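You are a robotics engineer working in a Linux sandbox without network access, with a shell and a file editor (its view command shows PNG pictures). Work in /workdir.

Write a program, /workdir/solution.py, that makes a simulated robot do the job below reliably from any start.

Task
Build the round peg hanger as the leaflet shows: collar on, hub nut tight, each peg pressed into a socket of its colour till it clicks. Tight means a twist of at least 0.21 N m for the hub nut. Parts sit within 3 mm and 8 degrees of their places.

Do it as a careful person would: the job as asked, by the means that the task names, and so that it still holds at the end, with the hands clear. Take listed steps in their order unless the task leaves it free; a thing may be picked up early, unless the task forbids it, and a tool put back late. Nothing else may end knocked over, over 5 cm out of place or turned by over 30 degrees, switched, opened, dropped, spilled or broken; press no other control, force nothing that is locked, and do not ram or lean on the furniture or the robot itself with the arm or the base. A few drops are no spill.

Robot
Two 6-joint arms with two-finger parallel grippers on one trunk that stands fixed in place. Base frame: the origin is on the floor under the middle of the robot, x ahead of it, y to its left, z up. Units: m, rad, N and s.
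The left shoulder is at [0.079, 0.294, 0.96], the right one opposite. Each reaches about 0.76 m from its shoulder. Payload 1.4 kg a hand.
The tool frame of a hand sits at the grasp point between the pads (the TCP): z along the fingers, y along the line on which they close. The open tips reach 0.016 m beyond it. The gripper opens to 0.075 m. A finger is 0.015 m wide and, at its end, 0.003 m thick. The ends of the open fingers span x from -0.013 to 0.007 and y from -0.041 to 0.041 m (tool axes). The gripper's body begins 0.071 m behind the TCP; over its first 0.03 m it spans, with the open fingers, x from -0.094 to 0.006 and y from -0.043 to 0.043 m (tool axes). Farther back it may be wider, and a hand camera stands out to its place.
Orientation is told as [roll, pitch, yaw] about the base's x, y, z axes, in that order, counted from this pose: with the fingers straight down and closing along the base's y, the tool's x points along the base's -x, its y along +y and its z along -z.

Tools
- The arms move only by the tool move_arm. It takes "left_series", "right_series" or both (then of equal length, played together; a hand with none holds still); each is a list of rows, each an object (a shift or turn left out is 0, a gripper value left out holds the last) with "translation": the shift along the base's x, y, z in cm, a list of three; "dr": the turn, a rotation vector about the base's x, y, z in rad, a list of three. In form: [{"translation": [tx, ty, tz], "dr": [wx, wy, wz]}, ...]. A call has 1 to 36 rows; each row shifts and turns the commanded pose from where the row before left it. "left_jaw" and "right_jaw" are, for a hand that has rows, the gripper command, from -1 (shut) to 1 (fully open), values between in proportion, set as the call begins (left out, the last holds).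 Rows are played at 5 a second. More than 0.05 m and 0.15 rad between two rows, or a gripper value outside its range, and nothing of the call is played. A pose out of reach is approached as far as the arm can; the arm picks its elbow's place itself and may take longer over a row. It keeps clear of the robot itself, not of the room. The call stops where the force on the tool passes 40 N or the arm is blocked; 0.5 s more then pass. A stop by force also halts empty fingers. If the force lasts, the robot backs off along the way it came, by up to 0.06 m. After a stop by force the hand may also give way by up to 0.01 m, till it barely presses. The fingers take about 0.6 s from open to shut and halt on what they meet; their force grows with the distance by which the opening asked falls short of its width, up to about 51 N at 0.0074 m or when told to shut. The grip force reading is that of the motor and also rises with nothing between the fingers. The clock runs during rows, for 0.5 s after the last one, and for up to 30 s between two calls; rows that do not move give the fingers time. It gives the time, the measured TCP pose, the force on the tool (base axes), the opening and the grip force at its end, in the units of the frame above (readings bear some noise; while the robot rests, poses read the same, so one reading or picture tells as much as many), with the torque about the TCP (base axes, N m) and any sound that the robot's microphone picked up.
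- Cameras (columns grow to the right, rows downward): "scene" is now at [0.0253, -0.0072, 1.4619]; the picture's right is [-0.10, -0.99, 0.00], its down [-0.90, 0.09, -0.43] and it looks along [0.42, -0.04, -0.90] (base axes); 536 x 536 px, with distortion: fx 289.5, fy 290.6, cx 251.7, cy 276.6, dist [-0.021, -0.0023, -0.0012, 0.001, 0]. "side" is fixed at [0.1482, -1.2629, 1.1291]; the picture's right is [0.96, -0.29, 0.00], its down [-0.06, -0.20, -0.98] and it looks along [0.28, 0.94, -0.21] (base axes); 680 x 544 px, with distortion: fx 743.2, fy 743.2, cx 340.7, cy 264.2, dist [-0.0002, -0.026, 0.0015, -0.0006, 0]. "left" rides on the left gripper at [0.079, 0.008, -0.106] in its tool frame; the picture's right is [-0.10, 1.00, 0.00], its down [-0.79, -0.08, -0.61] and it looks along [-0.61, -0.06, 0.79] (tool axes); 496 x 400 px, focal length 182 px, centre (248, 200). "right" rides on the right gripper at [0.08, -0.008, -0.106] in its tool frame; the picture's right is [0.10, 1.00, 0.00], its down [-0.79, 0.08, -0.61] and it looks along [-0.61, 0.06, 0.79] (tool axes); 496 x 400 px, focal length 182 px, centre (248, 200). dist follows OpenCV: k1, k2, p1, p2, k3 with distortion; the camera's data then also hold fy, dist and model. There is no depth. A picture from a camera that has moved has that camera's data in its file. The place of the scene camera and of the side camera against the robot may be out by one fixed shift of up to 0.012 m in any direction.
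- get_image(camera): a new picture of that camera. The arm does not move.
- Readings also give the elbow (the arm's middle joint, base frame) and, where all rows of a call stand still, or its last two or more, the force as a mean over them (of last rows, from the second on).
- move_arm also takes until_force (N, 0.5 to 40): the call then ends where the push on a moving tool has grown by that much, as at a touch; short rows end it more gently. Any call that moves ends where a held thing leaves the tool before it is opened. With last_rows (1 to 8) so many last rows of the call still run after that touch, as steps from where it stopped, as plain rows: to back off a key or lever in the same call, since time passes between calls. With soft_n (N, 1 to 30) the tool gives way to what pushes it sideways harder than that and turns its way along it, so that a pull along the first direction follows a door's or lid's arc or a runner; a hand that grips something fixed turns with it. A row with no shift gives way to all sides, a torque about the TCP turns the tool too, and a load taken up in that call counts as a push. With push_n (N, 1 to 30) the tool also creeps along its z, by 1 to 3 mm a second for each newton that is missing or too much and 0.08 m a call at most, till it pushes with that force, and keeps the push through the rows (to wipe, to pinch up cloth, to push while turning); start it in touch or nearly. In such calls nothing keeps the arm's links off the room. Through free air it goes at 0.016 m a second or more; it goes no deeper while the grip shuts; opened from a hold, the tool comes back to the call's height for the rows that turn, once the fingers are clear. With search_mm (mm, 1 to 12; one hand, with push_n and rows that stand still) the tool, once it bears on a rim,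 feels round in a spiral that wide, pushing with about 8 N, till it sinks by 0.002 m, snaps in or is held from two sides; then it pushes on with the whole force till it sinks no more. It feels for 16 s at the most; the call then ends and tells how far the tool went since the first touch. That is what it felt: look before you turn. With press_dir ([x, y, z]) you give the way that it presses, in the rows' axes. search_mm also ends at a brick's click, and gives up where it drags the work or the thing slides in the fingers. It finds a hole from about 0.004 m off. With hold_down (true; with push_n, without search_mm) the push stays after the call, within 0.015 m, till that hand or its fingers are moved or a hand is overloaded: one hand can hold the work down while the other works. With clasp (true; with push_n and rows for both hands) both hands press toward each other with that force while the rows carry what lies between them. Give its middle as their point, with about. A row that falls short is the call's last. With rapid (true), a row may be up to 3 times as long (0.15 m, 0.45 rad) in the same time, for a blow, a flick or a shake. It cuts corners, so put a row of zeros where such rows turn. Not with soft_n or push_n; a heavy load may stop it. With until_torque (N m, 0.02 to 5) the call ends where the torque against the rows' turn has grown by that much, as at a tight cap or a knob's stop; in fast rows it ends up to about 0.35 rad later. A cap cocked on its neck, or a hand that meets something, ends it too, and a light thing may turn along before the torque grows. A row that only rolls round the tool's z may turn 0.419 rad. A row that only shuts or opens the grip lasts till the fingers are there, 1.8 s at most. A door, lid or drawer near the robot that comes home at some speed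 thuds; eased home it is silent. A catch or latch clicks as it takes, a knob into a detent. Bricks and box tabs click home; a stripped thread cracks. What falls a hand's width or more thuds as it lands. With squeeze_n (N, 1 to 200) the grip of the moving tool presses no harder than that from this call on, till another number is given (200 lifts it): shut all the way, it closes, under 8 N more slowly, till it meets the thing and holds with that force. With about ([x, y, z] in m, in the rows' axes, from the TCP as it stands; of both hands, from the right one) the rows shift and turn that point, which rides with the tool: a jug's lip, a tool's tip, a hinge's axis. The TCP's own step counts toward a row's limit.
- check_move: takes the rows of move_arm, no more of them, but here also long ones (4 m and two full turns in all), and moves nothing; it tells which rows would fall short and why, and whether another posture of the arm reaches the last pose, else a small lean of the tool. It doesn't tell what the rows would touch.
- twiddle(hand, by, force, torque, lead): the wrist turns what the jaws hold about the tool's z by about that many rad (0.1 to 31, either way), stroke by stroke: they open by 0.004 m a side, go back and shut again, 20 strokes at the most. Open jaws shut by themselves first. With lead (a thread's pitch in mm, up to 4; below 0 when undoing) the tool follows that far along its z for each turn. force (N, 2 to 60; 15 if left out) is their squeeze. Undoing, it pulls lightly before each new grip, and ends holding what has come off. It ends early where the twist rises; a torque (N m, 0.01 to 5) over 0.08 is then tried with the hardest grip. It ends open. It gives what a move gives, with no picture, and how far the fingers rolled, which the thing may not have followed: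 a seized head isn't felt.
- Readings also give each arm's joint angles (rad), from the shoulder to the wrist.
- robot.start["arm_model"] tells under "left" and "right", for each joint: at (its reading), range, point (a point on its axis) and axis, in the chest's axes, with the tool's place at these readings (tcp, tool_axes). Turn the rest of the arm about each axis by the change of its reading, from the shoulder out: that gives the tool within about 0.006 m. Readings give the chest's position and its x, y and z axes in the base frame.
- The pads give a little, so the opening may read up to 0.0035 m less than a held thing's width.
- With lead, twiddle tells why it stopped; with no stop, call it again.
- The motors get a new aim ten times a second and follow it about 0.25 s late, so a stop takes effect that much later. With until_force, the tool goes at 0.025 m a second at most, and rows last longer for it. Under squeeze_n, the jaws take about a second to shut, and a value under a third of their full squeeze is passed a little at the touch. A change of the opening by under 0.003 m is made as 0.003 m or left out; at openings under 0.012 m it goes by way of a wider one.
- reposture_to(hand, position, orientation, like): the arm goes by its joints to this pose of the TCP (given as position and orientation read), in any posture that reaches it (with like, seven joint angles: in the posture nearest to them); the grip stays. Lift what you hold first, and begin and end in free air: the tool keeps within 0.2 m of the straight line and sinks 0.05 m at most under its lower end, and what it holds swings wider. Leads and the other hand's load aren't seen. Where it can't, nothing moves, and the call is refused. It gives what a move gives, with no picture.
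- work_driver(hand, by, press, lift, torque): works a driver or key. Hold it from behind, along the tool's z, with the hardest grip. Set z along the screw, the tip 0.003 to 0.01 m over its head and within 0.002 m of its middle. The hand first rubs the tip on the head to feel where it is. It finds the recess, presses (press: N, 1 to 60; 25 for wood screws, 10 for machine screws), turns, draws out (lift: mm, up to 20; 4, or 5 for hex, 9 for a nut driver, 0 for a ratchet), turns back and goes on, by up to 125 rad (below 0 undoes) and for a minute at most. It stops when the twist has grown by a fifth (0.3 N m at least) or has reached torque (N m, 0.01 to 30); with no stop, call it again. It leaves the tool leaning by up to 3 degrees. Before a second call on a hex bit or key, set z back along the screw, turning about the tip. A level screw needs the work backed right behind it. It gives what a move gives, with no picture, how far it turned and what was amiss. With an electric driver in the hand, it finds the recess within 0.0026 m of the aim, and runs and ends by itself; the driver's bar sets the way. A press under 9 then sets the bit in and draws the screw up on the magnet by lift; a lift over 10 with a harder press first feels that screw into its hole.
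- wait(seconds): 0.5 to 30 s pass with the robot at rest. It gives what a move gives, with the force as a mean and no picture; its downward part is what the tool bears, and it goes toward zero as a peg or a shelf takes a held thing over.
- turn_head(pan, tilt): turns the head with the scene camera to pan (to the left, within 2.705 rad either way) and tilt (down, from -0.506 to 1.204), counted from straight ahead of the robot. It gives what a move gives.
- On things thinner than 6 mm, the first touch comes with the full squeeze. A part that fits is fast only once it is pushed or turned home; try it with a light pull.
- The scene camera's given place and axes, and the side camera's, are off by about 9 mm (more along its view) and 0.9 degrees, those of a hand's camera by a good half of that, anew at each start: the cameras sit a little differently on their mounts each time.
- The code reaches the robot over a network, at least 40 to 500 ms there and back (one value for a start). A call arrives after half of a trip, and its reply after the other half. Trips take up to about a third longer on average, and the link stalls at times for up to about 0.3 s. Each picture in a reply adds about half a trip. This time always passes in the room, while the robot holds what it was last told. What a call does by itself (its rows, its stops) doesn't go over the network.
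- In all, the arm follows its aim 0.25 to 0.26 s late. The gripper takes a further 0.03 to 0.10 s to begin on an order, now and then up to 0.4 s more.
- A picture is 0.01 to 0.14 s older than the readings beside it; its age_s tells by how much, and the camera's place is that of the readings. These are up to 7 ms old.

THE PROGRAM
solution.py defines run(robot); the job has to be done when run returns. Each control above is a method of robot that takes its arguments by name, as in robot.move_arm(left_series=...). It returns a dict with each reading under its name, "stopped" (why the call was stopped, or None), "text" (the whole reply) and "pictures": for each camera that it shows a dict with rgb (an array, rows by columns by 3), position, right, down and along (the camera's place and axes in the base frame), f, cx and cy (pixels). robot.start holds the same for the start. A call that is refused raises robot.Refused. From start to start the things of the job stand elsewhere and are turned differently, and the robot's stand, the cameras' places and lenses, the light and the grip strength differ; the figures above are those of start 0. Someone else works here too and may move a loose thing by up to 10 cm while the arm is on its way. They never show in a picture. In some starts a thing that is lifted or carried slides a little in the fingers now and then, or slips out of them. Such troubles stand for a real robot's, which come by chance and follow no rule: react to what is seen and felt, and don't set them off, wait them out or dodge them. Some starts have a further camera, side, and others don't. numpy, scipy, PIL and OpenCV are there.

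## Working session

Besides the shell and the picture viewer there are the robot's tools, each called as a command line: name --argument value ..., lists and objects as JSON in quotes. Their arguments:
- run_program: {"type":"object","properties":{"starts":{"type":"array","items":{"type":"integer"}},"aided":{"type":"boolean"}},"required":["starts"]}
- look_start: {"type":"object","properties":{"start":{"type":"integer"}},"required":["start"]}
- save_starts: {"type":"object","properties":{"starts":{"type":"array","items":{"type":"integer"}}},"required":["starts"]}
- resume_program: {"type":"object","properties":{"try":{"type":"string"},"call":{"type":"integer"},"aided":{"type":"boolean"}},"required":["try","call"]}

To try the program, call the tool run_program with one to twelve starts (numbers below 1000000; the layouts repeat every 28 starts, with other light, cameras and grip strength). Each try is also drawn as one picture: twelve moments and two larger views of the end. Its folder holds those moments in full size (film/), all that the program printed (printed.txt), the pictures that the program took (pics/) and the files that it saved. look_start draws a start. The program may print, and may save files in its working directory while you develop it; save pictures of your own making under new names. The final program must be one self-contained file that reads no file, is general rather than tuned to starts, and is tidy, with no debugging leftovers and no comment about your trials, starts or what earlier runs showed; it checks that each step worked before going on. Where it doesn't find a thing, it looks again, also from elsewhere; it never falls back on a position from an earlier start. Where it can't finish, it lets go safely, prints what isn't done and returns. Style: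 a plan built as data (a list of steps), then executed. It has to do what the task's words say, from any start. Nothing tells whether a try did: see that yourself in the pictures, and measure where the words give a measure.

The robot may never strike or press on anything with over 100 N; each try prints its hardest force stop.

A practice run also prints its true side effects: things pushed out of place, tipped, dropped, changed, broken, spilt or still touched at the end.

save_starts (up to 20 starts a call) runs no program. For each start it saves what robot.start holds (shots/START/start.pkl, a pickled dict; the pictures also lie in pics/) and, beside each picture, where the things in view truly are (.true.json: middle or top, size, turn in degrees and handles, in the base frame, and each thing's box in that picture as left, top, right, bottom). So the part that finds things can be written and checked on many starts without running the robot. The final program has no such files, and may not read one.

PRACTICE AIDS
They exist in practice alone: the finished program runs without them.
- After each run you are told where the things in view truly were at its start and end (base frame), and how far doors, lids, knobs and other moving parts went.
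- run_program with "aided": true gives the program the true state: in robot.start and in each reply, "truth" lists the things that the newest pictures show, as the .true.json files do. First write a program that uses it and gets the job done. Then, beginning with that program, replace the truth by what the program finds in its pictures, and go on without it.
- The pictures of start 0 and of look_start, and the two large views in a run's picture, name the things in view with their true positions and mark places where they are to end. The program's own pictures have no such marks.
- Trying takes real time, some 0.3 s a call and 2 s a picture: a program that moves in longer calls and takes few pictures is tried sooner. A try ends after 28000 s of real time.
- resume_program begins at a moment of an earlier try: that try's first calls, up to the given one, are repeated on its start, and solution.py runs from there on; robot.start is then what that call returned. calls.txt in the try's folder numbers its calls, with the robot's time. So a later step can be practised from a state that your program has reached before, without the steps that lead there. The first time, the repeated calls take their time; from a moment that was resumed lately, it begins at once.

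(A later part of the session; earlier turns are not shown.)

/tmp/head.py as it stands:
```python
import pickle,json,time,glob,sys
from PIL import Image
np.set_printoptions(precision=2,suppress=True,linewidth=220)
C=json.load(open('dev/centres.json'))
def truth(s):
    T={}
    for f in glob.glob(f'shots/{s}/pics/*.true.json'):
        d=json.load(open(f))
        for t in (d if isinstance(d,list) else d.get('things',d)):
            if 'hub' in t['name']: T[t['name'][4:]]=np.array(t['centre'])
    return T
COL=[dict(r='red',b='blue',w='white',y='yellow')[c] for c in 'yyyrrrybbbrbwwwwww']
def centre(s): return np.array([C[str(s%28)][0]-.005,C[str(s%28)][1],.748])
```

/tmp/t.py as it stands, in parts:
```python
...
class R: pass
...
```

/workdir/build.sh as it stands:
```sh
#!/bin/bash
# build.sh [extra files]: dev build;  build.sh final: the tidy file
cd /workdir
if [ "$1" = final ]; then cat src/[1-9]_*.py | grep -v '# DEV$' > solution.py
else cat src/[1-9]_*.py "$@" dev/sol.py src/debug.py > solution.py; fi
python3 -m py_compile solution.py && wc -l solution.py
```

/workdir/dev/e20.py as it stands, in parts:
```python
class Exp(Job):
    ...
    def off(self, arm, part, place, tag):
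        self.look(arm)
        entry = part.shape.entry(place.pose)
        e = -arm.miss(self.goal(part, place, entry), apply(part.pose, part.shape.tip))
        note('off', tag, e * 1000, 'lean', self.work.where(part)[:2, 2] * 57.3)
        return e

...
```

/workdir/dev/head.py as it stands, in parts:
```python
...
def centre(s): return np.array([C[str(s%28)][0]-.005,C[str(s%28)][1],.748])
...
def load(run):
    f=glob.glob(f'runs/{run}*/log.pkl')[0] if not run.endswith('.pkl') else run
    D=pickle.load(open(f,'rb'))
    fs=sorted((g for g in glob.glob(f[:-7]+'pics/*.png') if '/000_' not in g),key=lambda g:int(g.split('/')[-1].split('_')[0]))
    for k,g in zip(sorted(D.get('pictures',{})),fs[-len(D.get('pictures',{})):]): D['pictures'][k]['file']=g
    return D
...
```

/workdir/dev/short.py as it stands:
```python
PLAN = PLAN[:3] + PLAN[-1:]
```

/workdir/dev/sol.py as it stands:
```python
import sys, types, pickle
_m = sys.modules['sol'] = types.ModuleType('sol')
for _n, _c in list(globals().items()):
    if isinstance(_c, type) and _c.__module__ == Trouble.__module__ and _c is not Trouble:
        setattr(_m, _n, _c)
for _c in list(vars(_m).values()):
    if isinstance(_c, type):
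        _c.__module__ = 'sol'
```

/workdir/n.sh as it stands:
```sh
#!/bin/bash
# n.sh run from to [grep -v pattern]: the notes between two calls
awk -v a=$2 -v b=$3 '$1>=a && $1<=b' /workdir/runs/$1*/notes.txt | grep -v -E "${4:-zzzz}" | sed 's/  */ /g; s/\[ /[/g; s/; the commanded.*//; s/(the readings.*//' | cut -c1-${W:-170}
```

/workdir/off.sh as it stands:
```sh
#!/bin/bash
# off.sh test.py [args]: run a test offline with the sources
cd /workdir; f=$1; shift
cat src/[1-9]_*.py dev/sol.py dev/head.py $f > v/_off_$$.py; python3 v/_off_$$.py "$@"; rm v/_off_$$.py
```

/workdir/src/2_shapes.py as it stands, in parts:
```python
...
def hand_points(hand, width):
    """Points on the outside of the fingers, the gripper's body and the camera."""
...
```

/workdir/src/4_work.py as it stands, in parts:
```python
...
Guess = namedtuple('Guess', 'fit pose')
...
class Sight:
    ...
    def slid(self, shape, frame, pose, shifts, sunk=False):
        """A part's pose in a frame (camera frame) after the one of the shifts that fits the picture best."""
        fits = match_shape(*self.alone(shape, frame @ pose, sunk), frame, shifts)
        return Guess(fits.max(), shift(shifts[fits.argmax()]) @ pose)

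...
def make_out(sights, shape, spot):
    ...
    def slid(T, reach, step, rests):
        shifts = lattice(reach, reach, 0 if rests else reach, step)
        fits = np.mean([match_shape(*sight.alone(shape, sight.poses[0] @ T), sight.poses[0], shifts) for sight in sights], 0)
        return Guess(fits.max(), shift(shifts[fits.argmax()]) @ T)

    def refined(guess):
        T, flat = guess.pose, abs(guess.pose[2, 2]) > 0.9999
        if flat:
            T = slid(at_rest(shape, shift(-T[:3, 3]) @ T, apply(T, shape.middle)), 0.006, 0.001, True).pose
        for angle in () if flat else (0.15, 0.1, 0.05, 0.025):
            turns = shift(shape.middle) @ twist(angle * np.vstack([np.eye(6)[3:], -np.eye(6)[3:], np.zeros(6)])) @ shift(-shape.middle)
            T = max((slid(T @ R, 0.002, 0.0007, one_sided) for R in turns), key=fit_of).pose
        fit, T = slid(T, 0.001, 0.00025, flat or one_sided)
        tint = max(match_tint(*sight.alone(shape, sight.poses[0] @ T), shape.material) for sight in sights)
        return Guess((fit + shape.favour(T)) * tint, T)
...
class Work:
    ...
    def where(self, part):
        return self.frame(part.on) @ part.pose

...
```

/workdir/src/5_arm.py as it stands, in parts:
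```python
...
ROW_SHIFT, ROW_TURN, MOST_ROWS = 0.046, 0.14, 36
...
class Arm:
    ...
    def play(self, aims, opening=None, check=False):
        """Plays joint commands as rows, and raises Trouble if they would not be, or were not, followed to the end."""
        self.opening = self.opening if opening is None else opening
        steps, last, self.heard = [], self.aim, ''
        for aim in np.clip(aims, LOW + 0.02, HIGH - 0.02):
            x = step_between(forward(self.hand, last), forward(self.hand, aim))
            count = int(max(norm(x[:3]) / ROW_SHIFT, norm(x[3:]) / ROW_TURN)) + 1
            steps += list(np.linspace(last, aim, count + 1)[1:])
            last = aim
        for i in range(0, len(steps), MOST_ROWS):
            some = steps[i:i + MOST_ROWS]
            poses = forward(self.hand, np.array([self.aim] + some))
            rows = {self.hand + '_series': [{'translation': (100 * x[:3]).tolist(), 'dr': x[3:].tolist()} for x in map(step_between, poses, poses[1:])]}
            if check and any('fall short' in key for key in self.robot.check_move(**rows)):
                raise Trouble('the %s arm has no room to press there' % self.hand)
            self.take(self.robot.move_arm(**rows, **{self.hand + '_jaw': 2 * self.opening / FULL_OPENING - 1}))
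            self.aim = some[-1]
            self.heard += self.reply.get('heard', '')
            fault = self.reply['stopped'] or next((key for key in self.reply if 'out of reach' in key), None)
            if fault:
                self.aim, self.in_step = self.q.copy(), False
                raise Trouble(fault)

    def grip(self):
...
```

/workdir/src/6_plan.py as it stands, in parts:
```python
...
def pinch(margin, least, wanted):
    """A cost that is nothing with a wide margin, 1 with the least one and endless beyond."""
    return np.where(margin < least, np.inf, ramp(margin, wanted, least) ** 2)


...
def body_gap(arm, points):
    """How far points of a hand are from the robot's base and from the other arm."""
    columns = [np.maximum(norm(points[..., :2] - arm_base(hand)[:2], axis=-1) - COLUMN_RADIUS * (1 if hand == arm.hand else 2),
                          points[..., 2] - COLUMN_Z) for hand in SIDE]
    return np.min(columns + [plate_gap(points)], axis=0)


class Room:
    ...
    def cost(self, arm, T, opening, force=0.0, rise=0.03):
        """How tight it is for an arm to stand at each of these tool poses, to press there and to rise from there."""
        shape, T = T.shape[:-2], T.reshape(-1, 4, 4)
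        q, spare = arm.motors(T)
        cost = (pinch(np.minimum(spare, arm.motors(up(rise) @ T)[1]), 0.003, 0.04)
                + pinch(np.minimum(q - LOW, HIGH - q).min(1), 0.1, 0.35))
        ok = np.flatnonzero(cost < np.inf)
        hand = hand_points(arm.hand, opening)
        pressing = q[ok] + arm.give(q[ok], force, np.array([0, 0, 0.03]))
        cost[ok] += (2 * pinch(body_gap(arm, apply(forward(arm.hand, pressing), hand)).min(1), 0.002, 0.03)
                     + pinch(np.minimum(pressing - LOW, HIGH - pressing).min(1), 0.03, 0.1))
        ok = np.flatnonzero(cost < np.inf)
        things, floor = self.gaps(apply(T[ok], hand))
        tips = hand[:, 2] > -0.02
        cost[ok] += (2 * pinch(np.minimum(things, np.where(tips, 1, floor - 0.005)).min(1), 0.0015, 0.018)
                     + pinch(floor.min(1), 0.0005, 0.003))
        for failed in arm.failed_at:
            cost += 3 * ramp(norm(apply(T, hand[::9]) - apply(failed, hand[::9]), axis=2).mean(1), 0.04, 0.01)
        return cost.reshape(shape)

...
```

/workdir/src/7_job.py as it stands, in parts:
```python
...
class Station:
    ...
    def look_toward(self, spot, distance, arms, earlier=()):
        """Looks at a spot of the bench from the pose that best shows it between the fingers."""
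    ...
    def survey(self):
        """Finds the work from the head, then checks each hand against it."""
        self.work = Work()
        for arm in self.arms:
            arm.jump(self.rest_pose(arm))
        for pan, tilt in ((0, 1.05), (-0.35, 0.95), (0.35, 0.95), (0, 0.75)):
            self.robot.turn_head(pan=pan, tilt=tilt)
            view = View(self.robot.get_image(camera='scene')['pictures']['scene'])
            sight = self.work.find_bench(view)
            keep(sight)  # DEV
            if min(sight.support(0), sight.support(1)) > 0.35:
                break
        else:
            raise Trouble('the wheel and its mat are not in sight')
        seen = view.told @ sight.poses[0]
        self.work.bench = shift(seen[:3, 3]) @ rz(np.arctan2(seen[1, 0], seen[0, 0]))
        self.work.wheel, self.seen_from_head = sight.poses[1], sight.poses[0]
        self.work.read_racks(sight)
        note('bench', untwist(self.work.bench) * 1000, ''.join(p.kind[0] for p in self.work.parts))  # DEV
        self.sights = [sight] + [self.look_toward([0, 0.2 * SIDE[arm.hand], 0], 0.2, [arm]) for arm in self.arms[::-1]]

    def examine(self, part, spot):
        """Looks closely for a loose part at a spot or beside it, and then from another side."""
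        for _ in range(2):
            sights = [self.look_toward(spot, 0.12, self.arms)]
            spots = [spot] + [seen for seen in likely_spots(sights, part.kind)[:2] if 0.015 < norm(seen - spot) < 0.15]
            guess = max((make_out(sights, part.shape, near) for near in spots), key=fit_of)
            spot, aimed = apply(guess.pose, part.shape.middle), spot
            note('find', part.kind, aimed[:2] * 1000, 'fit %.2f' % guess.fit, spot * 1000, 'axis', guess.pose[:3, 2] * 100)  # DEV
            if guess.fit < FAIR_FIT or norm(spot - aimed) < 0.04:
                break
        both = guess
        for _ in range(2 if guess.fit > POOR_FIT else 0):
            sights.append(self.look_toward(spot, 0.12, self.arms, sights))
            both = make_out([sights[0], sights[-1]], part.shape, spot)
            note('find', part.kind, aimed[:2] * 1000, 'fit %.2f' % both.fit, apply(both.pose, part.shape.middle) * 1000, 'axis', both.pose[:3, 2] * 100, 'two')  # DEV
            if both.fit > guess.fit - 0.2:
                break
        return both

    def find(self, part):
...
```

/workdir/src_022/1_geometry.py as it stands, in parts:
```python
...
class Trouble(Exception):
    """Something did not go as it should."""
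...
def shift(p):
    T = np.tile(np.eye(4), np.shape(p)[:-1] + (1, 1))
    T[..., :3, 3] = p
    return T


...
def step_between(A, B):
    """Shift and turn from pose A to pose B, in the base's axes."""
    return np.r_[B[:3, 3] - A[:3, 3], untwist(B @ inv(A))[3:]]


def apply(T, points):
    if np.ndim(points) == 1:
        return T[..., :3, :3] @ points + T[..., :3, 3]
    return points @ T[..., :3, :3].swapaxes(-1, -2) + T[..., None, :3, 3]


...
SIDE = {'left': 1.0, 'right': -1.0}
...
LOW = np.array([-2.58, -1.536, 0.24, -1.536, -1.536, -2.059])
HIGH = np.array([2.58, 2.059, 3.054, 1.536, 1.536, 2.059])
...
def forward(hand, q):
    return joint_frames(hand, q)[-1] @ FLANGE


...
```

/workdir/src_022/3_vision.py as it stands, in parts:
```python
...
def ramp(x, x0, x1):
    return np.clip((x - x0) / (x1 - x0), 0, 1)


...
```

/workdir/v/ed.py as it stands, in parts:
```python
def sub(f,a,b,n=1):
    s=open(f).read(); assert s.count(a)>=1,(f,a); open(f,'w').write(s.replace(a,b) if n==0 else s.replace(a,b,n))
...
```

View /workdir/v/a.png

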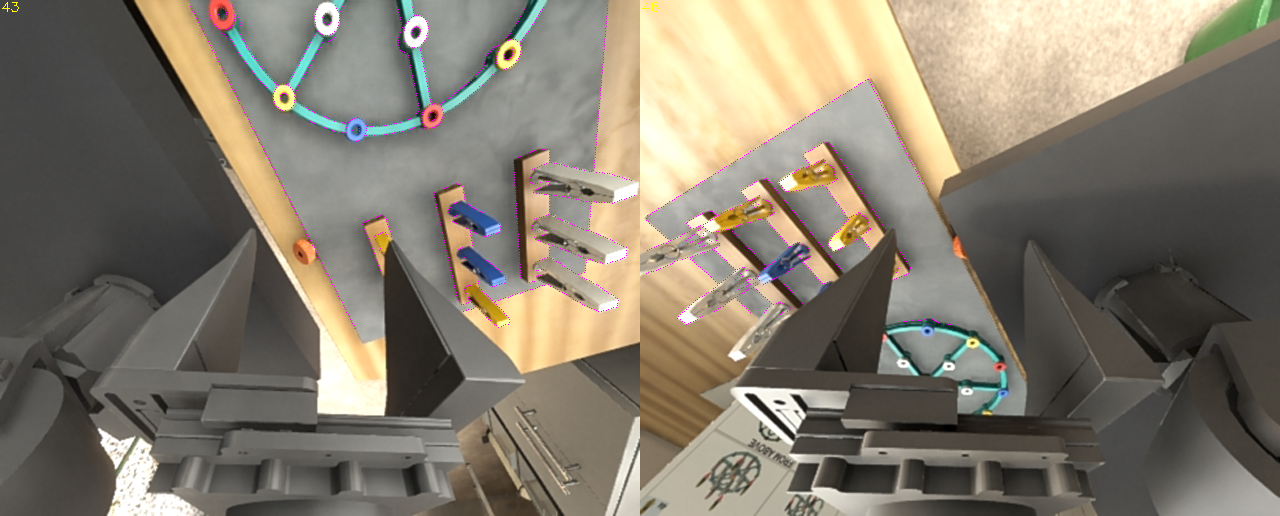

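```bash
cd /workdir && cat src/debug.py | head -50; cat > v/c8.py <<'E'
for f in sorted(glob.glob('runs/02[23]_start*')):
    run=f.split('/')[1]; D=load(run); L=int(run.split('start')[1])%28; off={}
    for c,n,b in D['sights'][:40]:
        s=pickle.loads(b)
        if s.arm is not None and s.arm.checked: off.setdefault(s.arm.hand,[]).append(s.arm.offset*1000)
    print(run,'bench err',(s.work.bench[:3,3]-centre(L))*1000,*['%s %s %s'%(h[0],v[0].round(0),np.mean(v,0).round(0)) for h,v in sorted(off.items())])
E
./off.sh v/c8.py
```

```text
import pickle, copy, time, sys
np.set_printoptions(precision=1, suppress=True, linewidth=250)
DBG = dict(calls=0, t=0.0, pics=0, sights=[], moves=[], lines=[], t0=time.time())


def note(*a):
    DBG['lines'].append('%3d %5.0f ' % (DBG['calls'], DBG['t']) + ' '.join(str(x) for x in a))


def keep(sight):
    view, sight.view = sight.view, None
    DBG['sights'].append((DBG['calls'], view.number, pickle.dumps(sight)))
    sight.view = view


def _state(self):
    return {k: v for k, v in self.__dict__.items() if k not in ('robot', 'reply', 'sights')}


Arm.__getstate__ = _state
Job.__getstate__ = _state
_view_init = View.__init__


def _init(self, picture):
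    _view_init(self, picture)
    self.number = picture.get('number')


View.__init__ = _init
DBG['pictures'] = {}


class Spy:
    def __init__(self, robot):
        self._r, self.start, self.Refused = robot, robot.start, robot.Refused

    def __getattr__(self, name):
        def call(**k):
            DBG['calls'] += 1
            r = getattr(self._r, name)(**k)
            DBG['t'] = r.get('t', DBG['t'])
            for p in (r.get('pictures') or {}).values():
                p['number'] = DBG['calls']
                DBG['pictures'][DBG['calls']] = {a: b for a, b in p.items() if a != 'rgb'}
            if 'truth' in r:
                DBG.setdefault('truth', {})[DBG['calls']] = r['truth']
            extra = {a: b for a, b in r.items() if a not in self.start and 'mean force' not in a and a != 'taken' and a != 'stops so far' and 'allow a turn' not in a and a not in ('truth',)}
            if extra and name != 'check_move':
                note('reply', name, extra)
022_start140 bench err [21.99 -3.03  2.28] l [ 18. -13.   1.] [ 19. -13.   1.] r [ 8. -2.  4.] [11. -2.  2.]
022_start142 bench err [-10.88   8.51  -7.54] l [-23.   2.  -5.] [-24.   2.  -7.] r [-10.  -2.  -8.] [-7. -2. -9.]
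022_start144 bench err [-11.42  14.42   0.28] l [-5.  9. -1.] [-5. 11. -3.] r [-8. 18.  0.] [-10.  18.  -2.]
022_start147 bench err [-22.82   7.13 -10.28] l [-10.  14. -13.] [ -9.  14. -16.] r [-27.   3. -10.] [-27.   4. -11.]
022_start149 bench err [ 1.53 -7.34  4.64] l [-14.  -5.   7.] [-12.  -7.   6.] r [ 6. -1.  5.] [ 8. -3.  3.]
022_start154 bench err [18.65 -0.39  2.49] l [13.  3.  4.] [13.  3.  4.] r [12.  0.  4.] [15. -1.  2.]
022_start160 bench err [-13.62  11.84 -19.14] l [ -5.  10. -20.] [ -5.   9. -22.] r [-17.   4. -20.] [-18.   7. -20.]
022_start161 bench err [ 2.64 -0.9   2.98] l [ 9. -3.  0.] [ 9. -3.  0.] r [-9.  3.  5.] [-7. -0.  5.]
022_start165 bench err [ -1.01  -8.69 -12.01] l [  2.  -8. -13.] [  2.  -8. -13.] r [ -4. -14. -12.] [  2. -18. -13.]
022_start166 bench err [ 4.9  -0.32  3.72] l [7. 4. 3.] [7. 4. 3.] r [ 8. -2.  4.] [ 7. -1.  3.]
023_start177 bench err [  6.68   8.88 -20.38] l [ -6.   8. -18.] [ -7.   8. -19.] r [ 11.  16. -21.] [ 11.  14. -22.]
023_start182 bench err [-13.74  22.56  -5.55] l [-26.  27.  -3.] [-26.  27.  -3.] r [-19.  23.  -4.] [-17.  23.  -4.]
023_start188 bench err [ 3.98 -9.41 -2.93] l [ 11. -10.  -4.] [ 12. -11.  -5.] r [ -4. -16.  -1.] [ -3. -16.  -2.]
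023_start189 bench err [15.01 -5.32 -3.74] l [20. -8. -7.] [20. -8. -7.] r [ 8. -4. -2.] [ 6. -5. -2.]
023_start193 bench err [-7.4   2.33 -8.57] l [-6.  2. -9.] [ -5.   2. -10.] r [-7. -4. -7.] [-6. -6. -9.]
023_start217 bench err [11.92 -0.85  8.19] l [19. -3.  4.] [19. -3.  4.] r [4. 2. 9.] [3. 1. 9.]
023_start245 bench err [ 8.11  9.   -0.19] l [12.  7. -2.] [12.  7. -2.] r [ 0. 12.  2.] [ 1. 11.  2.]
```

```bash
cd /workdir && cat v/ed.py && python3 - <<'E'
exec(open('v/ed.py').read())
sub('src/7_job.py', """self.look_toward([0, 0.2 * SIDE[arm.hand], 0], 0.2, [arm]) for arm in self.arms[::-1]]
""", """self.look_toward([0, 0.2 * SIDE[arm.hand], 0], 0.2, [arm]) for arm in self.arms[::-1]]
        shared = np.mean([arm.offset for arm in self.arms], axis=0)
        self.work.bench = shift(-shared) @ self.work.bench
        for arm in self.arms:
            arm.offset = arm.offset - shared
""")
sub('src/7_job.py', '''"""Finds the work from the head, then checks each hand against it."""''',
 '''"""Finds the work from the head, then checks each hand against it. An error that both hands share is the head's."""''')
sub('src/7_job.py', """            if both.fit > guess.fit - 0.2:
                break
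        return both
""", """            if both.fit > guess.fit - 0.2:
                return both
        return Guess(guess.fit - 0.25, guess.pose)
""")
sub('src/7_job.py', """        both = guess
""", "")
sub('src/4_work.py', """        if flat:
            T = slid(at_rest""", """        if flat or one_sided:
            T = slid(at_rest""")
sub('src/6_plan.py', """        cost[ok] += (2 * pinch(np.minimum(things, np.where(tips, 1, floor - 0.005)).min(1), 0.0015, 0.018)
                     + pinch(floor.min(1), 0.0005, 0.003))
""", """        gap = np.minimum(things, np.where(tips, 1, floor - 0.005)).min(1)
        cost[ok] += 2 * ramp(gap, 0.018, 0.0015) ** 2 + 80 * pinch(gap, -0.004, 0.0015) + pinch(floor.min(1), 0.0005, 0.003)
""")
sub('src/5_arm.py', """            if fault:
                self.aim, self.in_step = self.q.copy(), False
                raise Trouble(fault)
""", """            if fault and (self.in_step or self.reply['stopped']):
                self.aim, self.in_step = self.q.copy(), False
                raise Trouble(fault)
""")
sub('src/5_arm.py', '''"""Plays joint commands as rows, and raises Trouble if they would not be, or were not, followed to the end."""''',
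'''"""Plays joint commands as rows, and raises Trouble if they would not be, or were not, followed to the end.

        An arm that is out of step is on its way out of a trouble, and may fall short.
        """''')
E
grep -n "def ramp" -A4 src/3_vision.py; ./off.sh v/p1_.py 2>&1 | tail -30
```

```text
def sub(f,a,b,n=1):
    s=open(f).read(); assert s.count(a)>=1,(f,a); open(f,'w').write(s.replace(a,b) if n==0 else s.replace(a,b,n))
def between(f,a,b,new):
    s=open(f).read(); i=s.index(a); j=s.index(b,i+1) if b else len(s); open(f,'w').write(s[:i]+new+s[j:])
13:def ramp(x, x0, x1):
14-    return np.clip((x - x0) / (x1 - x0), 0, 1)
15-
16-
17-class View:
0 [ 0.54 -0.1 ] cR-25:2 nR-35:1  0.5
1 [ 0.39 -0.1 ] cL15:2 nR-0:1  0.9
2 [0.49 0.  ] cL-20:2 nR-20:1  0.7
3 [0.39 0.  ] cL-35:2 nR-20:3>nL-0:1  5.2
4 [0.54 0.  ] cL-30:2 nR-30:1  0.5
5 [ 0.39 -0.15] cR10:2 nR-0:0  0.8
6 [0.49 0.  ] cL-20:2 nR-20:1  0.7
7 [0.39 0.  ] cL5:2 nR-60:3  0.6
8 [ 0.39 -0.05] cL5:2 nR-15:0  0.8
9 [0.49 0.  ] cL-30:2 nR50:5  0.3
10 [0.39 0.  ] cL5:2 nR-0:1  0.7
11 [0.49 0.  ] cL-20:2 nR-20:1  0.6
12 [ 0.44 -0.1 ] cR5:2 nR10:0  0.8
13 [ 0.44 -0.15] cR5:2 nR-0:0  0.8
14 [ 0.34 -0.05] cL25:2 nR-15:3>nR-10:1  5.0
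15 [ 0.49 -0.1 ] cR15:2 nR-0:0  0.7
16 [ 0.39 -0.1 ] cR-5:2 nR-0:0  0.9
17 [ 0.49 -0.1 ] cL-35:3 nR-0:1  0.3
18 [ 0.39 -0.1 ] cL15:2 nR-0:1  0.9
19 [0.44 0.  ] cL10:2 nR-0:1  0.8
20 [0.49 0.05] cL10:2 nR-0:3>nR-25:1  3.7
21 [ 0.34 -0.15] cR25:2 nR70:12>nR-60:1  2.8
22 [ 0.39 -0.05] cL5:2 nR-5:1  0.8
23 [ 0.54 -0.1 ] cR-40:3 nR10:1  0.4
24 [0.49 0.  ] cL-30:3 nR-20:1  0.3
25 [ 0.39 -0.15] cR5:2 nR-0:3>nR-0:0  2.6
26 [ 0.49 -0.05] cR20:2 nR5:1  0.6
27 [ 0.39 -0.1 ] cR10:2 nR-10:1  0.8
```

```bash
cd /workdir
./build.sh dev/short.py
```

```text
1875 solution.py
```

run_program --starts '[273,301,329,357]' --aided true

```text
start 273: the program ran to its end; ended at 210 s after 99 calls; force stops 0; side effects: none; picture: runs/024_start273/film.png
truly, at the start (base frame, m): hub collar middle [0.228, 0.018, 0.756], turned -90.0 degrees; hub nut middle [0.181, -0.353, 0.752], turned -88.0 degrees; hanger peg middle [0.265, 0.072, 0.785], turned -90.0 degrees; hanger peg middle [0.265, -0.427, 0.785], turned -90.0 degrees; hanger peg middle [0.345, 0.182, 0.785], turned -90.0 degrees; hanger peg middle [0.265, 0.127, 0.785], turned -90.0 degrees; hanger peg middle [0.265, -0.482, 0.785], turned -90.0 degrees; hanger peg middle [0.345, 0.072, 0.785], turned -90.0 degrees; hanger peg middle [0.265, 0.182, 0.785], turned -90.0 degrees; hanger peg middle [0.265, -0.372, 0.785], turned -90.0 degrees; hanger peg middle [0.345, -0.427, 0.785], turned -90.0 degrees; hanger peg middle [0.345, 0.127, 0.785], turned -90.0 degrees; hanger peg middle [0.345, -0.482, 0.785], turned -90.0 degrees; hanger peg middle [0.345, -0.372, 0.785], turned -90.0 degrees; large hanger peg middle [0.425, 0.072, 0.792], turned -90.0 degrees; large hanger peg middle [0.425, 0.127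, 0.792], turned -90.0 degrees
truly, at the end (base frame, m): hub collar middle [0.342, -0.152, 0.768], turned 51.0 degrees; hub nut middle [0.342, -0.152, 0.791], turned 145.0 degrees; hanger peg middle [0.265, 0.072, 0.785], turned -90.0 degrees; hanger peg middle [0.265, -0.427, 0.785], turned -90.0 degrees; hanger peg middle [0.345, 0.182, 0.785], turned -90.0 degrees; hanger peg middle [0.265, 0.127, 0.785], turned -90.0 degrees; hanger peg middle [0.265, -0.482, 0.785], turned -90.0 degrees; hanger peg middle [0.345, 0.072, 0.785], turned -90.0 degrees; hanger peg middle [0.265, 0.182, 0.785], turned -90.0 degrees; hanger peg middle [0.265, -0.372, 0.785], turned -86.0 degrees; hanger peg middle [0.345, -0.427, 0.785], turned -90.0 degrees; hanger peg middle [0.345, 0.127, 0.785], turned -90.0 degrees; hanger peg middle [0.345, -0.482, 0.785], turned -90.0 degrees; hanger peg middle [0.345, -0.372, 0.785], turned -90.0 degrees; large hanger peg middle [0.425, 0.072, 0.792], turned -90.0 degrees; large hanger peg middle [0.425, 0.127, 0.792], turned -90.0 degrees
The hanger is built.
calls 99 sim s 210.1 real s 239

start 301: the program ran to its end; ended at 331 s after 130 calls; force stops 2, the hardest at 45 N; side effects: none; picture: runs/024_start301/film.png
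truly, at the start (base frame, m): hub collar middle [0.228, 0.018, 0.756], turned -90.0 degrees; hub nut middle [0.181, -0.353, 0.752], turned -88.0 degrees; hanger peg middle [0.265, 0.072, 0.785], turned -90.0 degrees; hanger peg middle [0.265, -0.427, 0.785], turned -90.0 degrees; hanger peg middle [0.345, 0.182, 0.785], turned -90.0 degrees; hanger peg middle [0.265, 0.127, 0.785], turned -90.0 degrees; hanger peg middle [0.265, -0.482, 0.785], turned -90.0 degrees; hanger peg middle [0.345, 0.072, 0.785], turned -90.0 degrees; hanger peg middle [0.265, 0.182, 0.785], turned -90.0 degrees; hanger peg middle [0.265, -0.372, 0.785], turned -90.0 degrees; hanger peg middle [0.345, -0.427, 0.785], turned -90.0 degrees; hanger peg middle [0.345, 0.127, 0.785], turned -90.0 degrees; hanger peg middle [0.345, -0.482, 0.785], turned -90.0 degrees; hanger peg middle [0.345, -0.372, 0.785], turned -90.0 degrees; large hanger peg middle [0.425, 0.072, 0.792], turned -90.0 degrees; large hanger peg middle [0.425, 0.127, 0.792], turned -90.0 degrees
truly, at the end (base frame, m): hub collar middle [0.341, -0.152, 0.768], turned 49.0 degrees; hub nut middle [0.173, -0.387, 0.748], turned -109.0 degrees; hanger peg middle [0.265, 0.072, 0.785], turned -90.0 degrees; hanger peg middle [0.265, -0.42, 0.786], turned -104.0 degrees; hanger peg middle [0.345, 0.182, 0.785], turned -90.0 degrees; hanger peg middle [0.265, 0.127, 0.785], turned -90.0 degrees; hanger peg middle [0.265, -0.482, 0.785], turned -90.0 degrees; hanger peg middle [0.345, 0.072, 0.785], turned -90.0 degrees; hanger peg middle [0.265, 0.182, 0.785], turned -90.0 degrees; hanger peg middle [0.267, -0.387, 0.786], turned -108.0 degrees; hanger peg middle [0.345, -0.427, 0.785], turned -90.0 degrees; hanger peg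 middle [0.345, 0.127, 0.785], turned -90.0 degrees; hanger peg middle [0.345, -0.482, 0.785], turned -90.0 degrees; hanger peg middle [0.345, -0.372, 0.785], turned -90.0 degrees; large hanger peg middle [0.425, 0.072, 0.792], turned -90.0 degrees; large hanger peg middle [0.425, 0.127, 0.792], turned -90.0 degrees
Not done: hub nut on, hands clear
calls 130 sim s 331.3 real s 394

start 329: the program ran to its end; ended at 424 s after 153 calls; force stops 1, the hardest at 68 N; side effects: hanger nut on the floor; picture: runs/024_start329/film.png
truly, at the start (base frame, m): hub collar middle [0.228, 0.018, 0.756], turned -90.0 degrees; hub nut middle [0.181, -0.353, 0.752], turned -88.0 degrees; hanger peg middle [0.265, 0.072, 0.785], turned -90.0 degrees; hanger peg middle [0.265, -0.427, 0.785], turned -90.0 degrees; hanger peg middle [0.345, 0.182, 0.785], turned -90.0 degrees; hanger peg middle [0.265, 0.127, 0.785], turned -90.0 degrees; hanger peg middle [0.265, -0.482, 0.785], turned -90.0 degrees; hanger peg middle [0.345, 0.072, 0.785], turned -90.0 degrees; hanger peg middle [0.265, 0.182, 0.785], turned -90.0 degrees; hanger peg middle [0.265, -0.372, 0.785], turned -90.0 degrees; hanger peg middle [0.345, -0.427, 0.785], turned -90.0 degrees; hanger peg middle [0.345, 0.127, 0.785], turned -90.0 degrees; hanger peg middle [0.345, -0.482, 0.785], turned -90.0 degrees; hanger peg middle [0.345, -0.372, 0.785], turned -90.0 degrees; large hanger peg middle [0.425, 0.072, 0.792], turned -90.0 degrees; large hanger peg middle [0.425, 0.127, 0.792], turned -90.0 degrees
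truly, at the end (base frame, m): hub collar middle [0.341, -0.149, 0.768], turned -131.0 degrees; hub nut middle [0.609, -0.334, 0.014], turned 171.0 degrees; hanger peg middle [0.265, 0.072, 0.785], turned -90.0 degrees; hanger peg middle [0.265, -0.427, 0.785], turned -93.0 degrees; hanger peg middle [0.345, 0.182, 0.785], turned -90.0 degrees; hanger peg middle [0.265, 0.127, 0.785], turned -90.0 degrees; hanger peg middle [0.265, -0.482, 0.785], turned -90.0 degrees; hanger peg middle [0.345, 0.072, 0.785], turned -90.0 degrees; hanger peg middle [0.265, 0.182, 0.785], turned -90.0 degrees; hanger peg middle [0.274, -0.381, 0.785], turned -80.0 degrees; hanger peg middle [0.345, -0.427, 0.785], turned -90.0 degrees; hanger peg middle [0.345, 0.127, 0.785], turned -90.0 degrees; hanger peg middle [0.345, -0.482, 0.785], turned -90.0 degrees; hanger peg middle [0.345, -0.372, 0.785], turned -90.0 degrees; large hanger peg middle [0.425, 0.072, 0.792], turned -90.0 degrees; large hanger peg middle [0.425, 0.127, 0.792], turned -90.0 degrees
Not done: hub nut on, hands clear
calls 153 sim s 424.3 real s 506

start 357: the program ran to its end; ended at 259 s after 124 calls; force stops 0; side effects: none; picture: runs/024_start357/film.png
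truly, at the start (base frame, m): hub collar middle [0.228, 0.018, 0.756], turned -90.0 degrees; hub nut middle [0.181, -0.353, 0.752], turned -88.0 degrees; hanger peg middle [0.265, 0.072, 0.785], turned -90.0 degrees; hanger peg middle [0.265, -0.427, 0.785], turned -90.0 degrees; hanger peg middle [0.345, 0.182, 0.785], turned -90.0 degrees; hanger peg middle [0.265, 0.127, 0.785], turned -90.0 degrees; hanger peg middle [0.265, -0.482, 0.785], turned -90.0 degrees; hanger peg middle [0.345, 0.072, 0.785], turned -90.0 degrees; hanger peg middle [0.265, 0.182, 0.785], turned -90.0 degrees; hanger peg middle [0.265, -0.372, 0.785], turned -90.0 degrees; hanger peg middle [0.345, -0.427, 0.785], turned -90.0 degrees; hanger peg middle [0.345, 0.127, 0.785], turned -90.0 degrees; hanger peg middle [0.345, -0.482, 0.785], turned -90.0 degrees; hanger peg middle [0.345, -0.372, 0.785], turned -90.0 degrees; large hanger peg middle [0.425, 0.072, 0.792], turned -90.0 degrees; large hanger peg middle [0.425, 0.127, 0.792], turned -90.0 degrees
truly, at the end (base frame, m): hub collar middle [0.332, -0.157, 0.768], turned -73.0 degrees; hub nut middle [0.332, -0.157, 0.791], turned 144.0 degrees; hanger peg middle [0.265, 0.072, 0.785], turned -90.0 degrees; hanger peg middle [0.265, -0.427, 0.785], turned -90.0 degrees; hanger peg middle [0.345, 0.182, 0.785], turned -90.0 degrees; hanger peg middle [0.265, 0.127, 0.785], turned -90.0 degrees; hanger peg middle [0.265, -0.482, 0.785], turned -90.0 degrees; hanger peg middle [0.345, 0.072, 0.785], turned -90.0 degrees; hanger peg middle [0.265, 0.182, 0.785], turned -90.0 degrees; hanger peg middle [0.265, -0.373, 0.785], turned -87.0 degrees; hanger peg middle [0.345, -0.427, 0.785], turned -90.0 degrees; hanger peg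 middle [0.345, 0.127, 0.785], turned -90.0 degrees; hanger peg middle [0.345, -0.482, 0.785], turned -90.0 degrees; hanger peg middle [0.345, -0.372, 0.785], turned -90.0 degrees; large hanger peg middle [0.424, 0.072, 0.792], turned -90.0 degrees; large hanger peg middle [0.424, 0.127, 0.792], turned -90.0 degrees
The hanger is built.
calls 124 sim s 259.4 real s 321
```

```bash
cd /workdir && for s in 273 301 329 357; do echo == $s; ./n.sh 024_start$s 0 400 "look\|nudge\|off \|wiggle\|press\|head\|in hand" | grep -A22 "hub nut on" | cut -c1-150; done
```

```text
== 273
 41 84 == hub nut on
 43 88 head [477 227] [572 411] wheel [0. -0.6 -0.9]
 45 94 look 0 [441 456] [470 512] jump [2.6 -0.8 0.4] wheel [0.2 0. -2. ]
 45 94 find nut [-148. -204.] fit 0.86 [-158.6 -201.9 5.3] axis [-74.8 10. 65.7]
 48 107 look 0 [575 13] [663 14] jump [0.3 -2.5 1.1] wheel [-0.1 -0.6 -0.3]
 48 107 find nut [-148. -204.] fit 0.84 [-158.9 -202.6 3.3] axis [-75. 5. 65.9] two
 48 107 way nut right cost 11.5 [-152.9 -203. -2. ] to bench None tilt 70 hold [6.6 0. 13.4]
 50 118 look 0 [120 166] [146 199] jump [-0.1 -0.4 3.1] wheel [-0.4 0.1 -3.4]
 50 118 again fit 1.00 [0. 0. 0.]
 52 121 look 0 [107 0] [123 0] jump [0.7 0.7 -1.4] wheel [-0.4 0.1 -3.4]
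 52 121 again fit 1.00 [0. 0. 0.]
 54 123 nudge [0.6 -1.8 -4.5] -> [0.6 -1.6 -4.1]
 55 124 nudge [0.6 -1.6 -4.1] -> [0.5 -1.7 -4.1]
 56 125 nudge [0.5 -1.7 -4.1] -> [0.7 -1.4 -4.1]
 58 126 look 0 [63 0] [69 0] jump [5.4 4.2 1. ] wheel [-0.4 0.1 -3.4]
 58 126 again fit 1.00 [0. 0. 0.]
 58 126 grip width 26.6 [1.8 -4.1 6. 35.2 -47.4 -15.5]
 61 135 look 0 [368 288] [424 335] jump [-9.3 -2.5 -0.1] wheel [-0. 0.1 -1.3]
 63 137 look 0 [249 243] [310 364] jump [1.4 0.2 0. ] wheel [0.2 -0.1 0.3]
 68 148 head [471 230] [569 398] wheel [-0. -0.4 -1.8]
 70 152 look 0 [304 268] [361 317] jump [0.1 -1.7 0.7] wheel [0. -0.3 -2.4]
 70 152 find nut [-100. -176.] fit 0.67 [-100.7 -171.4 14. ] axis [0. 100. 0.]
 72 160 look 0 [318 655] [329 795] jump [-0.8 2. 1.2] wheel [0.1 -0.1 1. ]
== 301
 42 88 == hub nut on
 44 93 head [502 284] [623 487] wheel [0.8 -0.9 0.2]
 46 100 look 0 [421 433] [463 497] jump [0.4 0.4 -1. ] wheel [0.9 -0.4 -2.3]
 46 100 find nut [-144. -204.] fit 0.82 [-159.2 -202.7 4.5] axis [-74.3 14.9 65.3]
 49 113 look 0 [540 2] [676 2] jump [-0.5 -2.3 -1.1] wheel [0.7 -0.9 -1.4]
 49 113 find nut [-144. -204.] fit 0.78 [-158.8 -203.3 2.9] axis [-75.7 9.9 64.5] two
 49 113 way nut right cost 17.1 [-152.8 -204.1 -2.3] to bench None tilt 70 hold [6.6 0. 13.4]
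 51 124 look 0 [149 325] [185 392] jump [0.8 -0.3 0.8] wheel [0.5 -1. -1.4]
 51 124 again fit 1.00 [0. 0. 0.]
 53 127 look 0 [0 164] [0 174] jump [1.5 1.2 -0.4] wheel [0.5 -1. -1.5]
 53 127 again fit 1.00 [0. 0. 0.]
 55 130 nudge [-13.9 4.1 -15.5] -> [-19.8 7.1 -13.6]
 56 131 nudge [-19.8 7.1 -13.6] -> [-24.3 9.6 -10.5]
 57 132 nudge [-24.3 9.6 -10.5] -> [-35. 12.7 -4.5]
 58 134 grip width 8.8
 58 134 TROUBLE the fingers missed the nut part
 63 144 head [479 300] [621 503] wheel [0.8 -1.2 0.1]
 65 147 look 0 [354 715] [488 816] jump [-1.3 0.4 0.2] wheel [0.7 -0.7 -0.6]
 65 147 find nut [-32. -240.] fit 0.83 [-158.8 -203.6 4.5] axis [-75.9 14.9 63.4]
 67 156 look 0 [538 0] [670 0] jump [-1.1 -0.9 -0.5] wheel [0.7 -0.7 -0.6]
 67 156 find nut [-158.8 -203.6] fit 0.81 [-158.4 -203.6 4.5] axis [-81.3 2.5 58.2]
 69 169 reply move_arm {'right hand out of reach, approached as far as the arm can': "row 14 (row 14: the arm would meet the robot's body; short by 0.
 69 169 TROUBLE right hand out of reach, approached as far as the arm can
== 329
 39 92 == hub nut on
 41 96 head [365 180] [471 268] wheel [2.1 -1. 0.8]
 43 103 look 0 [411 433] [472 527] jump [4.3 1.7 -1.4] wheel [0.2 0.3 -0.4]
 43 103 find nut [-148. -204.] fit 0.79 [-157.7 -201.4 7. ] axis [-75.4 2.5 65.7]
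 46 117 look 0 [534 27] [683 33] jump [-0.5 -1.4 -1.6] wheel [-0.2 -0.6 -0.1]
 46 117 find nut [-148. -204.] fit 0.81 [-159.1 -203.9 2.8] axis [-74.3 14.9 65.3] two
 46 117 way nut right cost 27.2 [-153.2 -205.1 -2.4] to bench None tilt 70 hold [6.6 0. 13.4]
 48 129 look 0 [103 405] [144 482] jump [1.5 0.5 2.7] wheel [0.4 0.2 -3.3]
 48 129 again fit 1.00 [0. 0. 0.]
 50 132 look 0 [2 159] [6 169] jump [1.7 0.8 -0.1] wheel [0.4 -0. -1.3]
 50 132 again fit 1.00 [0. 0. 0.]
 52 135 nudge [-13.9 5.8 -18.2] -> [-19.8 17.5 -14.9]
 53 137 nudge [-19.8 17.5 -14.9] -> [-19.2 17.8 -11. ]
 54 138 nudge [-19.2 17.8 -11. ] -> [-19.1 17.8 -11.2]
 55 140 grip width 41.9
 55 140 TROUBLE the fingers missed the nut part
 60 151 head [354 176] [473 278] wheel [2. -1.3 -1.6]
 62 157 look 0 [284 0] [392 0] jump [-1.2 -2.3 -3.2] wheel [2. -1.3 -1.6]
 62 157 find nut [-148. -204.] fit 0.55 [-153. -204.4 9. ] axis [-100. 0. 0.]
 64 169 reply move_arm {'right hand out of reach, approached as far as the arm can': "row 5 (row 5: the arm would meet the robot's body; short by 0.00
 64 169 TROUBLE right hand out of reach, approached as far as the arm can
 66 172 reply move_arm {'right hand out of reach, approached as far as the arm can': "row 1 (row 1: the arm would meet the robot's body; short by 0.00
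 70 184 look 0 [413 22] [543 22] jump [-1.2 0.9 -0.2] wheel [1. -1.5 -5.4]
== 357
 43 76 == hub nut on
 45 80 head [385 194] [499 306] wheel [1.1 -0.5 -2.9]
 47 87 look 0 [393 367] [438 480] jump [-0.7 1.2 -1. ] wheel [0.4 0.1 1.1]
 49 92 look 0 [99 369] [110 478] jump [-2.4 -1.7 2.2] wheel [0.3 -0.2 0.6]
 52 103 look 0 [197 827] [221 1003] jump [0. 2.3 -0.2] wheel [0.8 0.2 -3.7]
 53 108 reply move_arm {'right hand out of reach, approached as far as the arm can': "row 17 (row 17: the arm would meet the robot's body; short by 0.
 53 108 TROUBLE right hand out of reach, approached as far as the arm can
 59 122 look 0 [362 0] [469 0] jump [2.7 -2.6 -1.5] wheel [0.8 0.2 -3.7]
 59 122 find nut [-156. -200.] fit 0.83 [-158.7 -204.4 5.3] axis [-78.2 16.6 60.1]
 61 133 reply move_arm {'right hand out of reach, approached as far as the arm can': "row 11 (row 11: the arm would meet the robot's body; short by 0.
 61 133 TROUBLE right hand out of reach, approached as far as the arm can
 67 149 look 0 [515 0] [650 0] jump [-0.9 0.7 -1.5] wheel [0.8 0.2 -3.7]
 67 149 find nut [-156. -200.] fit 0.82 [-159.1 -203.5 4.5] axis [-74.2 7.4 66.7]
 69 155 look 0 [414 17] [472 17] jump [3.9 0.7 3.4] wheel [0.2 0.4 -1. ]
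 69 155 find nut [-156. -200.] fit 0.76 [-158.8 -204. 4.5] axis [-74.8 10. 65.7] two
 69 155 way nut right cost 10.9 [-152.9 -204.7 -0.8] to bench None tilt 70 hold [6.6 0. 13.4]
 71 164 look 0 [64 104] [108 129] jump [-5.9 2.8 1.2] wheel [-1.5 1.1 -6.9]
 71 164 again fit 1.00 [0. 0. 0.]
 73 166 look 0 [96 2] [113 6] jump [5.3 -1. -2.2] wheel [-1.4 1.1 -6.6]
 73 166 again fit 1.00 [0. 0. 0.]
 75 169 nudge [0.6 -2.5 -6.8] -> [0.1 -2. -6.2]
 76 170 nudge [0.1 -2. -6.2] -> [0.9 -2.1 -6.8]
 77 170 nudge [0.9 -2.1 -6.8] -> [0.5 -2.2 -7.1]
```

```bash
cd /workdir && sed -n 50,80p src/debug.py; cat v/c6.py; grep -h "out of reach" runs/02[34]_*/printed.txt | head -3; for r in 023_start177 023_start189 024_start301 024_start329 024_start357; do ./n.sh $r 0 400 "xxx" | grep "reply move_arm" | sed 's/.*move_arm//; s/hand out of reach, approached as far as the arm can//' | head -0;  ./n.sh $r 0 400 "xxx" | grep "reply move_arm" | sed 's/reply move_arm//; s/hand out of reach, approached as far as the arm can//' | cut -c1-150 | head -8; echo; done
```

```text
                note('reply', name, extra)
            return r
        return call


_play = Arm.play


def _logged(self, aims, opening=None, check=False):
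    q0, a0 = self.q.copy(), self.aim.copy()
    try:
        _play(self, aims, opening, check)
    finally:
        DBG['moves'].append(dict(call=DBG['calls'], hand=self.hand, q0=q0, a0=a0, aims=np.array(aims), q=self.q.copy(), width=self.width, who=sys._getframe(1).f_code.co_name,
                                 lag=self.lag.copy(), force=self.reply[self.hand + '_wrist_force'], torque=self.reply[self.hand + '_ft_torque'], t=self.reply['t']))


Arm.play = _logged
_run = run


def run(robot):
    try:
        _run(Spy(robot))
    finally:
        open('notes.txt', 'w').write('\n'.join(DBG['lines']) + '\n')
        pickle.dump({k: v for k, v in DBG.items()}, open('log.pkl', 'wb'))
        print('calls', DBG['calls'], 'sim s', DBG['t'], 'real s', round(time.time() - DBG['t0']))
# gaps (new hand model) of the poses at which parts were really gripped / pressed
import re
for r in sys.argv[1:]:
    D=load(r); last={n:b for c,n,b in D['sights']}
    lines=open(glob.glob(f'runs/{r}*/notes.txt')[0]).read().split('\n')
    for l in lines:
        w=l.split()
        if len(w)>3 and w[2] in('grip','off'):
            n=int(w[0])
            if n not in last: continue
            s=pickle.loads(last[n])
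            for p in s.work.parts: p.shape=SHAPES[p.kind]
            T=s.tool(); arm=s.arm
            if w[2]=='off' and float(re.sub(r'[\[\]]',' ',l).split()[5])>1: continue
            part=min((p for p in s.work.parts if p.on is not None),key=lambda p:norm(apply(s.work.where(p),[0,0,p.shape.grip_z])-T[:3,3]) if p.on is not arm else -1)
            if w[2]=='off': T=up(-.008)@T
            room=Room(s.work,part); h=hand_points(arm.hand,part.shape.opening); th,fl=room.gaps(apply(T,h)); j=th.argmin()
            if th[j]<.005: print(r[-3:],n,w[2],part.kind,'things %.0f'%(th[j]*1000),h[j]*1000,'at',apply(inv(s.work.bench)@T,h[j])*1000)
 55 115  {'right ': "row 5 (row 5: the arm would meet the robot's body; short by 0.004 m and 0.0 rad)"}

 48 121  {'right ': "row 11 (row 11: the arm would meet the robot's body; short by 0.009 m and 0.0 rad)"}
 50 123  {'right ': "row 1 (row 1: the arm would meet the robot's body; short by 0.004 m and 0.0 rad)"}
 52 125  {'right ': "row 1 (row 1: the arm would meet the robot's body; short by 0.005 m and 0.0 rad)"}
 54 128  {'right ': "row 1 (row 1: the arm would meet the robot's body; short by 0.004 m and 0.0 rad)"}
 56 130  {'right ': "row 1 (row 1: the arm would meet the robot's body; short by 0.004 m and 0.0 rad)"}
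 58 132  {'right ': "row 1 (row 1: the arm would meet the robot's body; short by 0.004 m and 0.017 rad)"}
 60 135  {'right ': "row 1 (row 1: the arm would meet the robot's body; short by 0.004 m and 0.0 rad)"}
 62 137  {'right ': "row 1 (row 1: the arm would meet the robot's body; short by 0.003 m and 0.0 rad)"}

 69 169  {'right ': "row 14 (row 14: the arm would meet the robot's body; short by 0.012 m and 0.0 rad)"}
 78 202  {'right ': "row 13 (row 13: the arm would meet the robot's body; short by 0.008 m and 0.0 rad)"}
114 303  {'stopped in row 3 (right hand)': 'the force on the tool passed its limit at 41 N 
126 322  {'stopped in row 1 (right hand)': 'the force on the tool passed its limit at 45 N 

 64 169  {'right ': "row 5 (row 5: the arm would meet the robot's body; short by 0.006 m and 0.0 rad)"}
 66 172  {'right ': "row 1 (row 1: the arm would meet the robot's body; short by 0.004 m and 0.017 rad)"}
 83 223  {'heard': 'thud, thud', 'stopped in row 3 (right hand)': 'the held thing left the tool
 92 244  {'stopped in row 2 (right hand)': 'the force on the tool passed its limit at 68 N 

 53 108  {'right ': "row 17 (row 17: the arm would meet the robot's body; short by 0.005 m and 0.0 rad)"}
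 61 133  {'right ': "row 11 (row 11: the arm would meet the robot's body; short by 0.008 m and 0.0 rad)"}
```

```bash
cd /workdir && cat > v/c9.py <<'E'
def rows_of(m):
    steps,last=[],m['a0']
    for aim in np.clip(m['aims'],LOW+.02,HIGH-.02):
        x=step_between(forward(m['hand'],last),forward(m['hand'],aim)); count=int(max(norm(x[:3])/ROW_SHIFT,norm(x[3:])/ROW_TURN))+1
        steps+=list(np.linspace(last,aim,count+1)[1:]); last=aim
    return np.array(steps)
class A: pass
for run,call,row in (('023_start177',55,5),('023_start189',48,11),('024_start301',69,14),('024_start301',78,13),('024_start329',64,5),('024_start357',53,17),('024_start357',61,11)):
    D=load(run); m=next(m for m in D['moves'] if m['call']==call); R=rows_of(m); a=A(); a.hand=m['hand']; h=hand_points(a.hand,.075)
    prev=max(x['call'] for x in D['moves'] if x['call']<call)
    P=apply(forward(a.hand,R),h); g=body_gap(a,P)
    print(run,call,m['who'],len(R),'min gap row',g.min(1).argmin()+1,'%.0f'%(g.min()*1000),'gaps',(g.min(1)*1000).astype(int))
    for k in (row-1,row-1+36):
        if k<len(R):
            j=g[k].argmin(); print('   row',k+1,'q',R[k],'tcp',forward(a.hand,R[k])[:3,3]*1000,'gap %.0f'%(g[k,j]*1000),h[j]*1000,P[k,j]*1000)
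E
./off.sh v/c9.py
```

```text
023_start177 55 glide 9 min gap row 9 1 gaps [37 29 19  6  6  6  6  6  0]
   row 5 q [ 0.01 -0.28  2.84 -0.13  0.02 -0.03] tcp [ 315.51 -293.23  831.17] gap 7 [  95.14    3.5  -108.03] [ 172.99 -290.61  851.56]
023_start189 48 glide 48 min gap row 47 5 gaps [17 14 13 21 17 15 14 11 11 11 12 12 13 15 20 22 26 31 37 31 20 13 11  9 12 21 33 40 43 45 48 50 52 55 57 59 62 64 65 68 71 71 59 42 19 14  5  5]
   row 11 q [-0.6  -0.09  2.3   1.    0.02  1.31] tcp [ 205.58 -447.39  886.38] gap 12 [ 5.5 36.5 15.5] [ 176.96 -422.71  873.17]
   row 47 q [-0.16 -0.54  2.58  1.14  0.01 -1.63] tcp [ 188.42 -275.61  889.65] gap 5 [-23.67 -52.5  -60.  ] [ 134.2  -287.83  951.51]
024_start301 69 glide 51 min gap row 50 4 gaps [19 14 14 22 34 31 31 30 32 32 32 32 32 32 33 34 37 39 42 45 49 38 28 23 22 22 26 35 48 54 54 59 60 63 66 67 70 73 74 77 80 80 84 87 71 58 37 17 16  3  3]
   row 14 q [-0.39 -0.11  2.29  0.95 -0.13  1.2 ] tcp [ 232.99 -437.11  897.66] gap 33 [ 7.  39.9  7. ] [ 198.9  -415.66  889.41]
   row 50 q [-0.2  -0.55  2.58  1.16  0.03 -1.61] tcp [ 187.37 -275.78  892.24] gap 4 [-23.67 -52.5  -60.  ] [ 132.92 -288.7   953.76]
024_start301 78 glide 50 min gap row 49 10 gaps [21 17 16 27 38 37 35 34 34 33 32 32 32 32 33 34 36 38 42 46 47 34 26 16 16 18 24 33 43 46 48 51 55 57 61 63 67 70 72 73 73 72 72 71 69 53 34 19  9  9]
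   row 13 q [-0.43 -0.11  2.28  0.95 -0.11  1.28] tcp [ 233.04 -445.98  898.96] gap 32 [ 7.  39.9  7. ] [ 198.32 -425.59  890.69]
   row 49 q [-0.53 -0.53  2.61  1.1   0.2  -1.54] tcp [ 202.02 -294.83  893.16] gap 10 [-54.33 -44.5  -60.  ] [ 133.01 -331.51  942.4 ]
024_start329 64 glide 42 min gap row 41 8 gaps [10 18 18 35 44 47 47 41 41 42 44 45 48 51 54 56 48 43 41 44 48 58 59 60 61 64 64 67 68 71 73 74 77 78 81 83 67 49 24 15  8  8]
   row 5 q [-0.33  0.22  2.07  1.1  -0.29  1.12] tcp [ 247.03 -455.07  890.79] gap 45 [ 7.  38.9 12. ] [ 210.99 -435.45  886.06]
   row 41 q [-0.19 -0.49  2.56  1.15  0.03 -1.61] tcp [ 189.81 -276.08  889.23] gap 8 [-23.67 -52.5  -60.  ] [ 137.58 -289.36  952.57]
024_start357 53 glide 18 min gap row 17 13 gaps [30 35 64 79 78 78 80 83 85 78 73 70 70 53 35 19 12 12]
   row 17 q [-0.51 -0.5   2.62  1.07  0.2  -1.55] tcp [ 205.13 -293.63  888.  ] gap 13 [-54.33 -44.5  -60.  ] [ 136.75 -331.01  937.6 ]
024_start357 61 glide 48 min gap row 47 10 gaps [18 16 18 44 58 57 57 57 57 57 57 58 59 60 61 63 66 59 50 44 43 41 43 50 61 66 67 68 61 62 63 67 70 70 72 74 75 78 78 80 83 73 56 37 15 14 10 10]
   row 11 q [-0.21  0.08  2.17  1.   -0.29  0.94] tcp [ 257.57 -424.46  896.84] gap 58 [ 7.  38.9 12. ] [ 223.83 -404.11  884.44]
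   row 47 q [ 0.11 -0.46  2.52  1.2  -0.15 -1.92] tcp [ 189.07 -268.63  888.86] gap 10 [-71.78 -44.   -68.  ] [ 138.31 -316.58  971.55]
```

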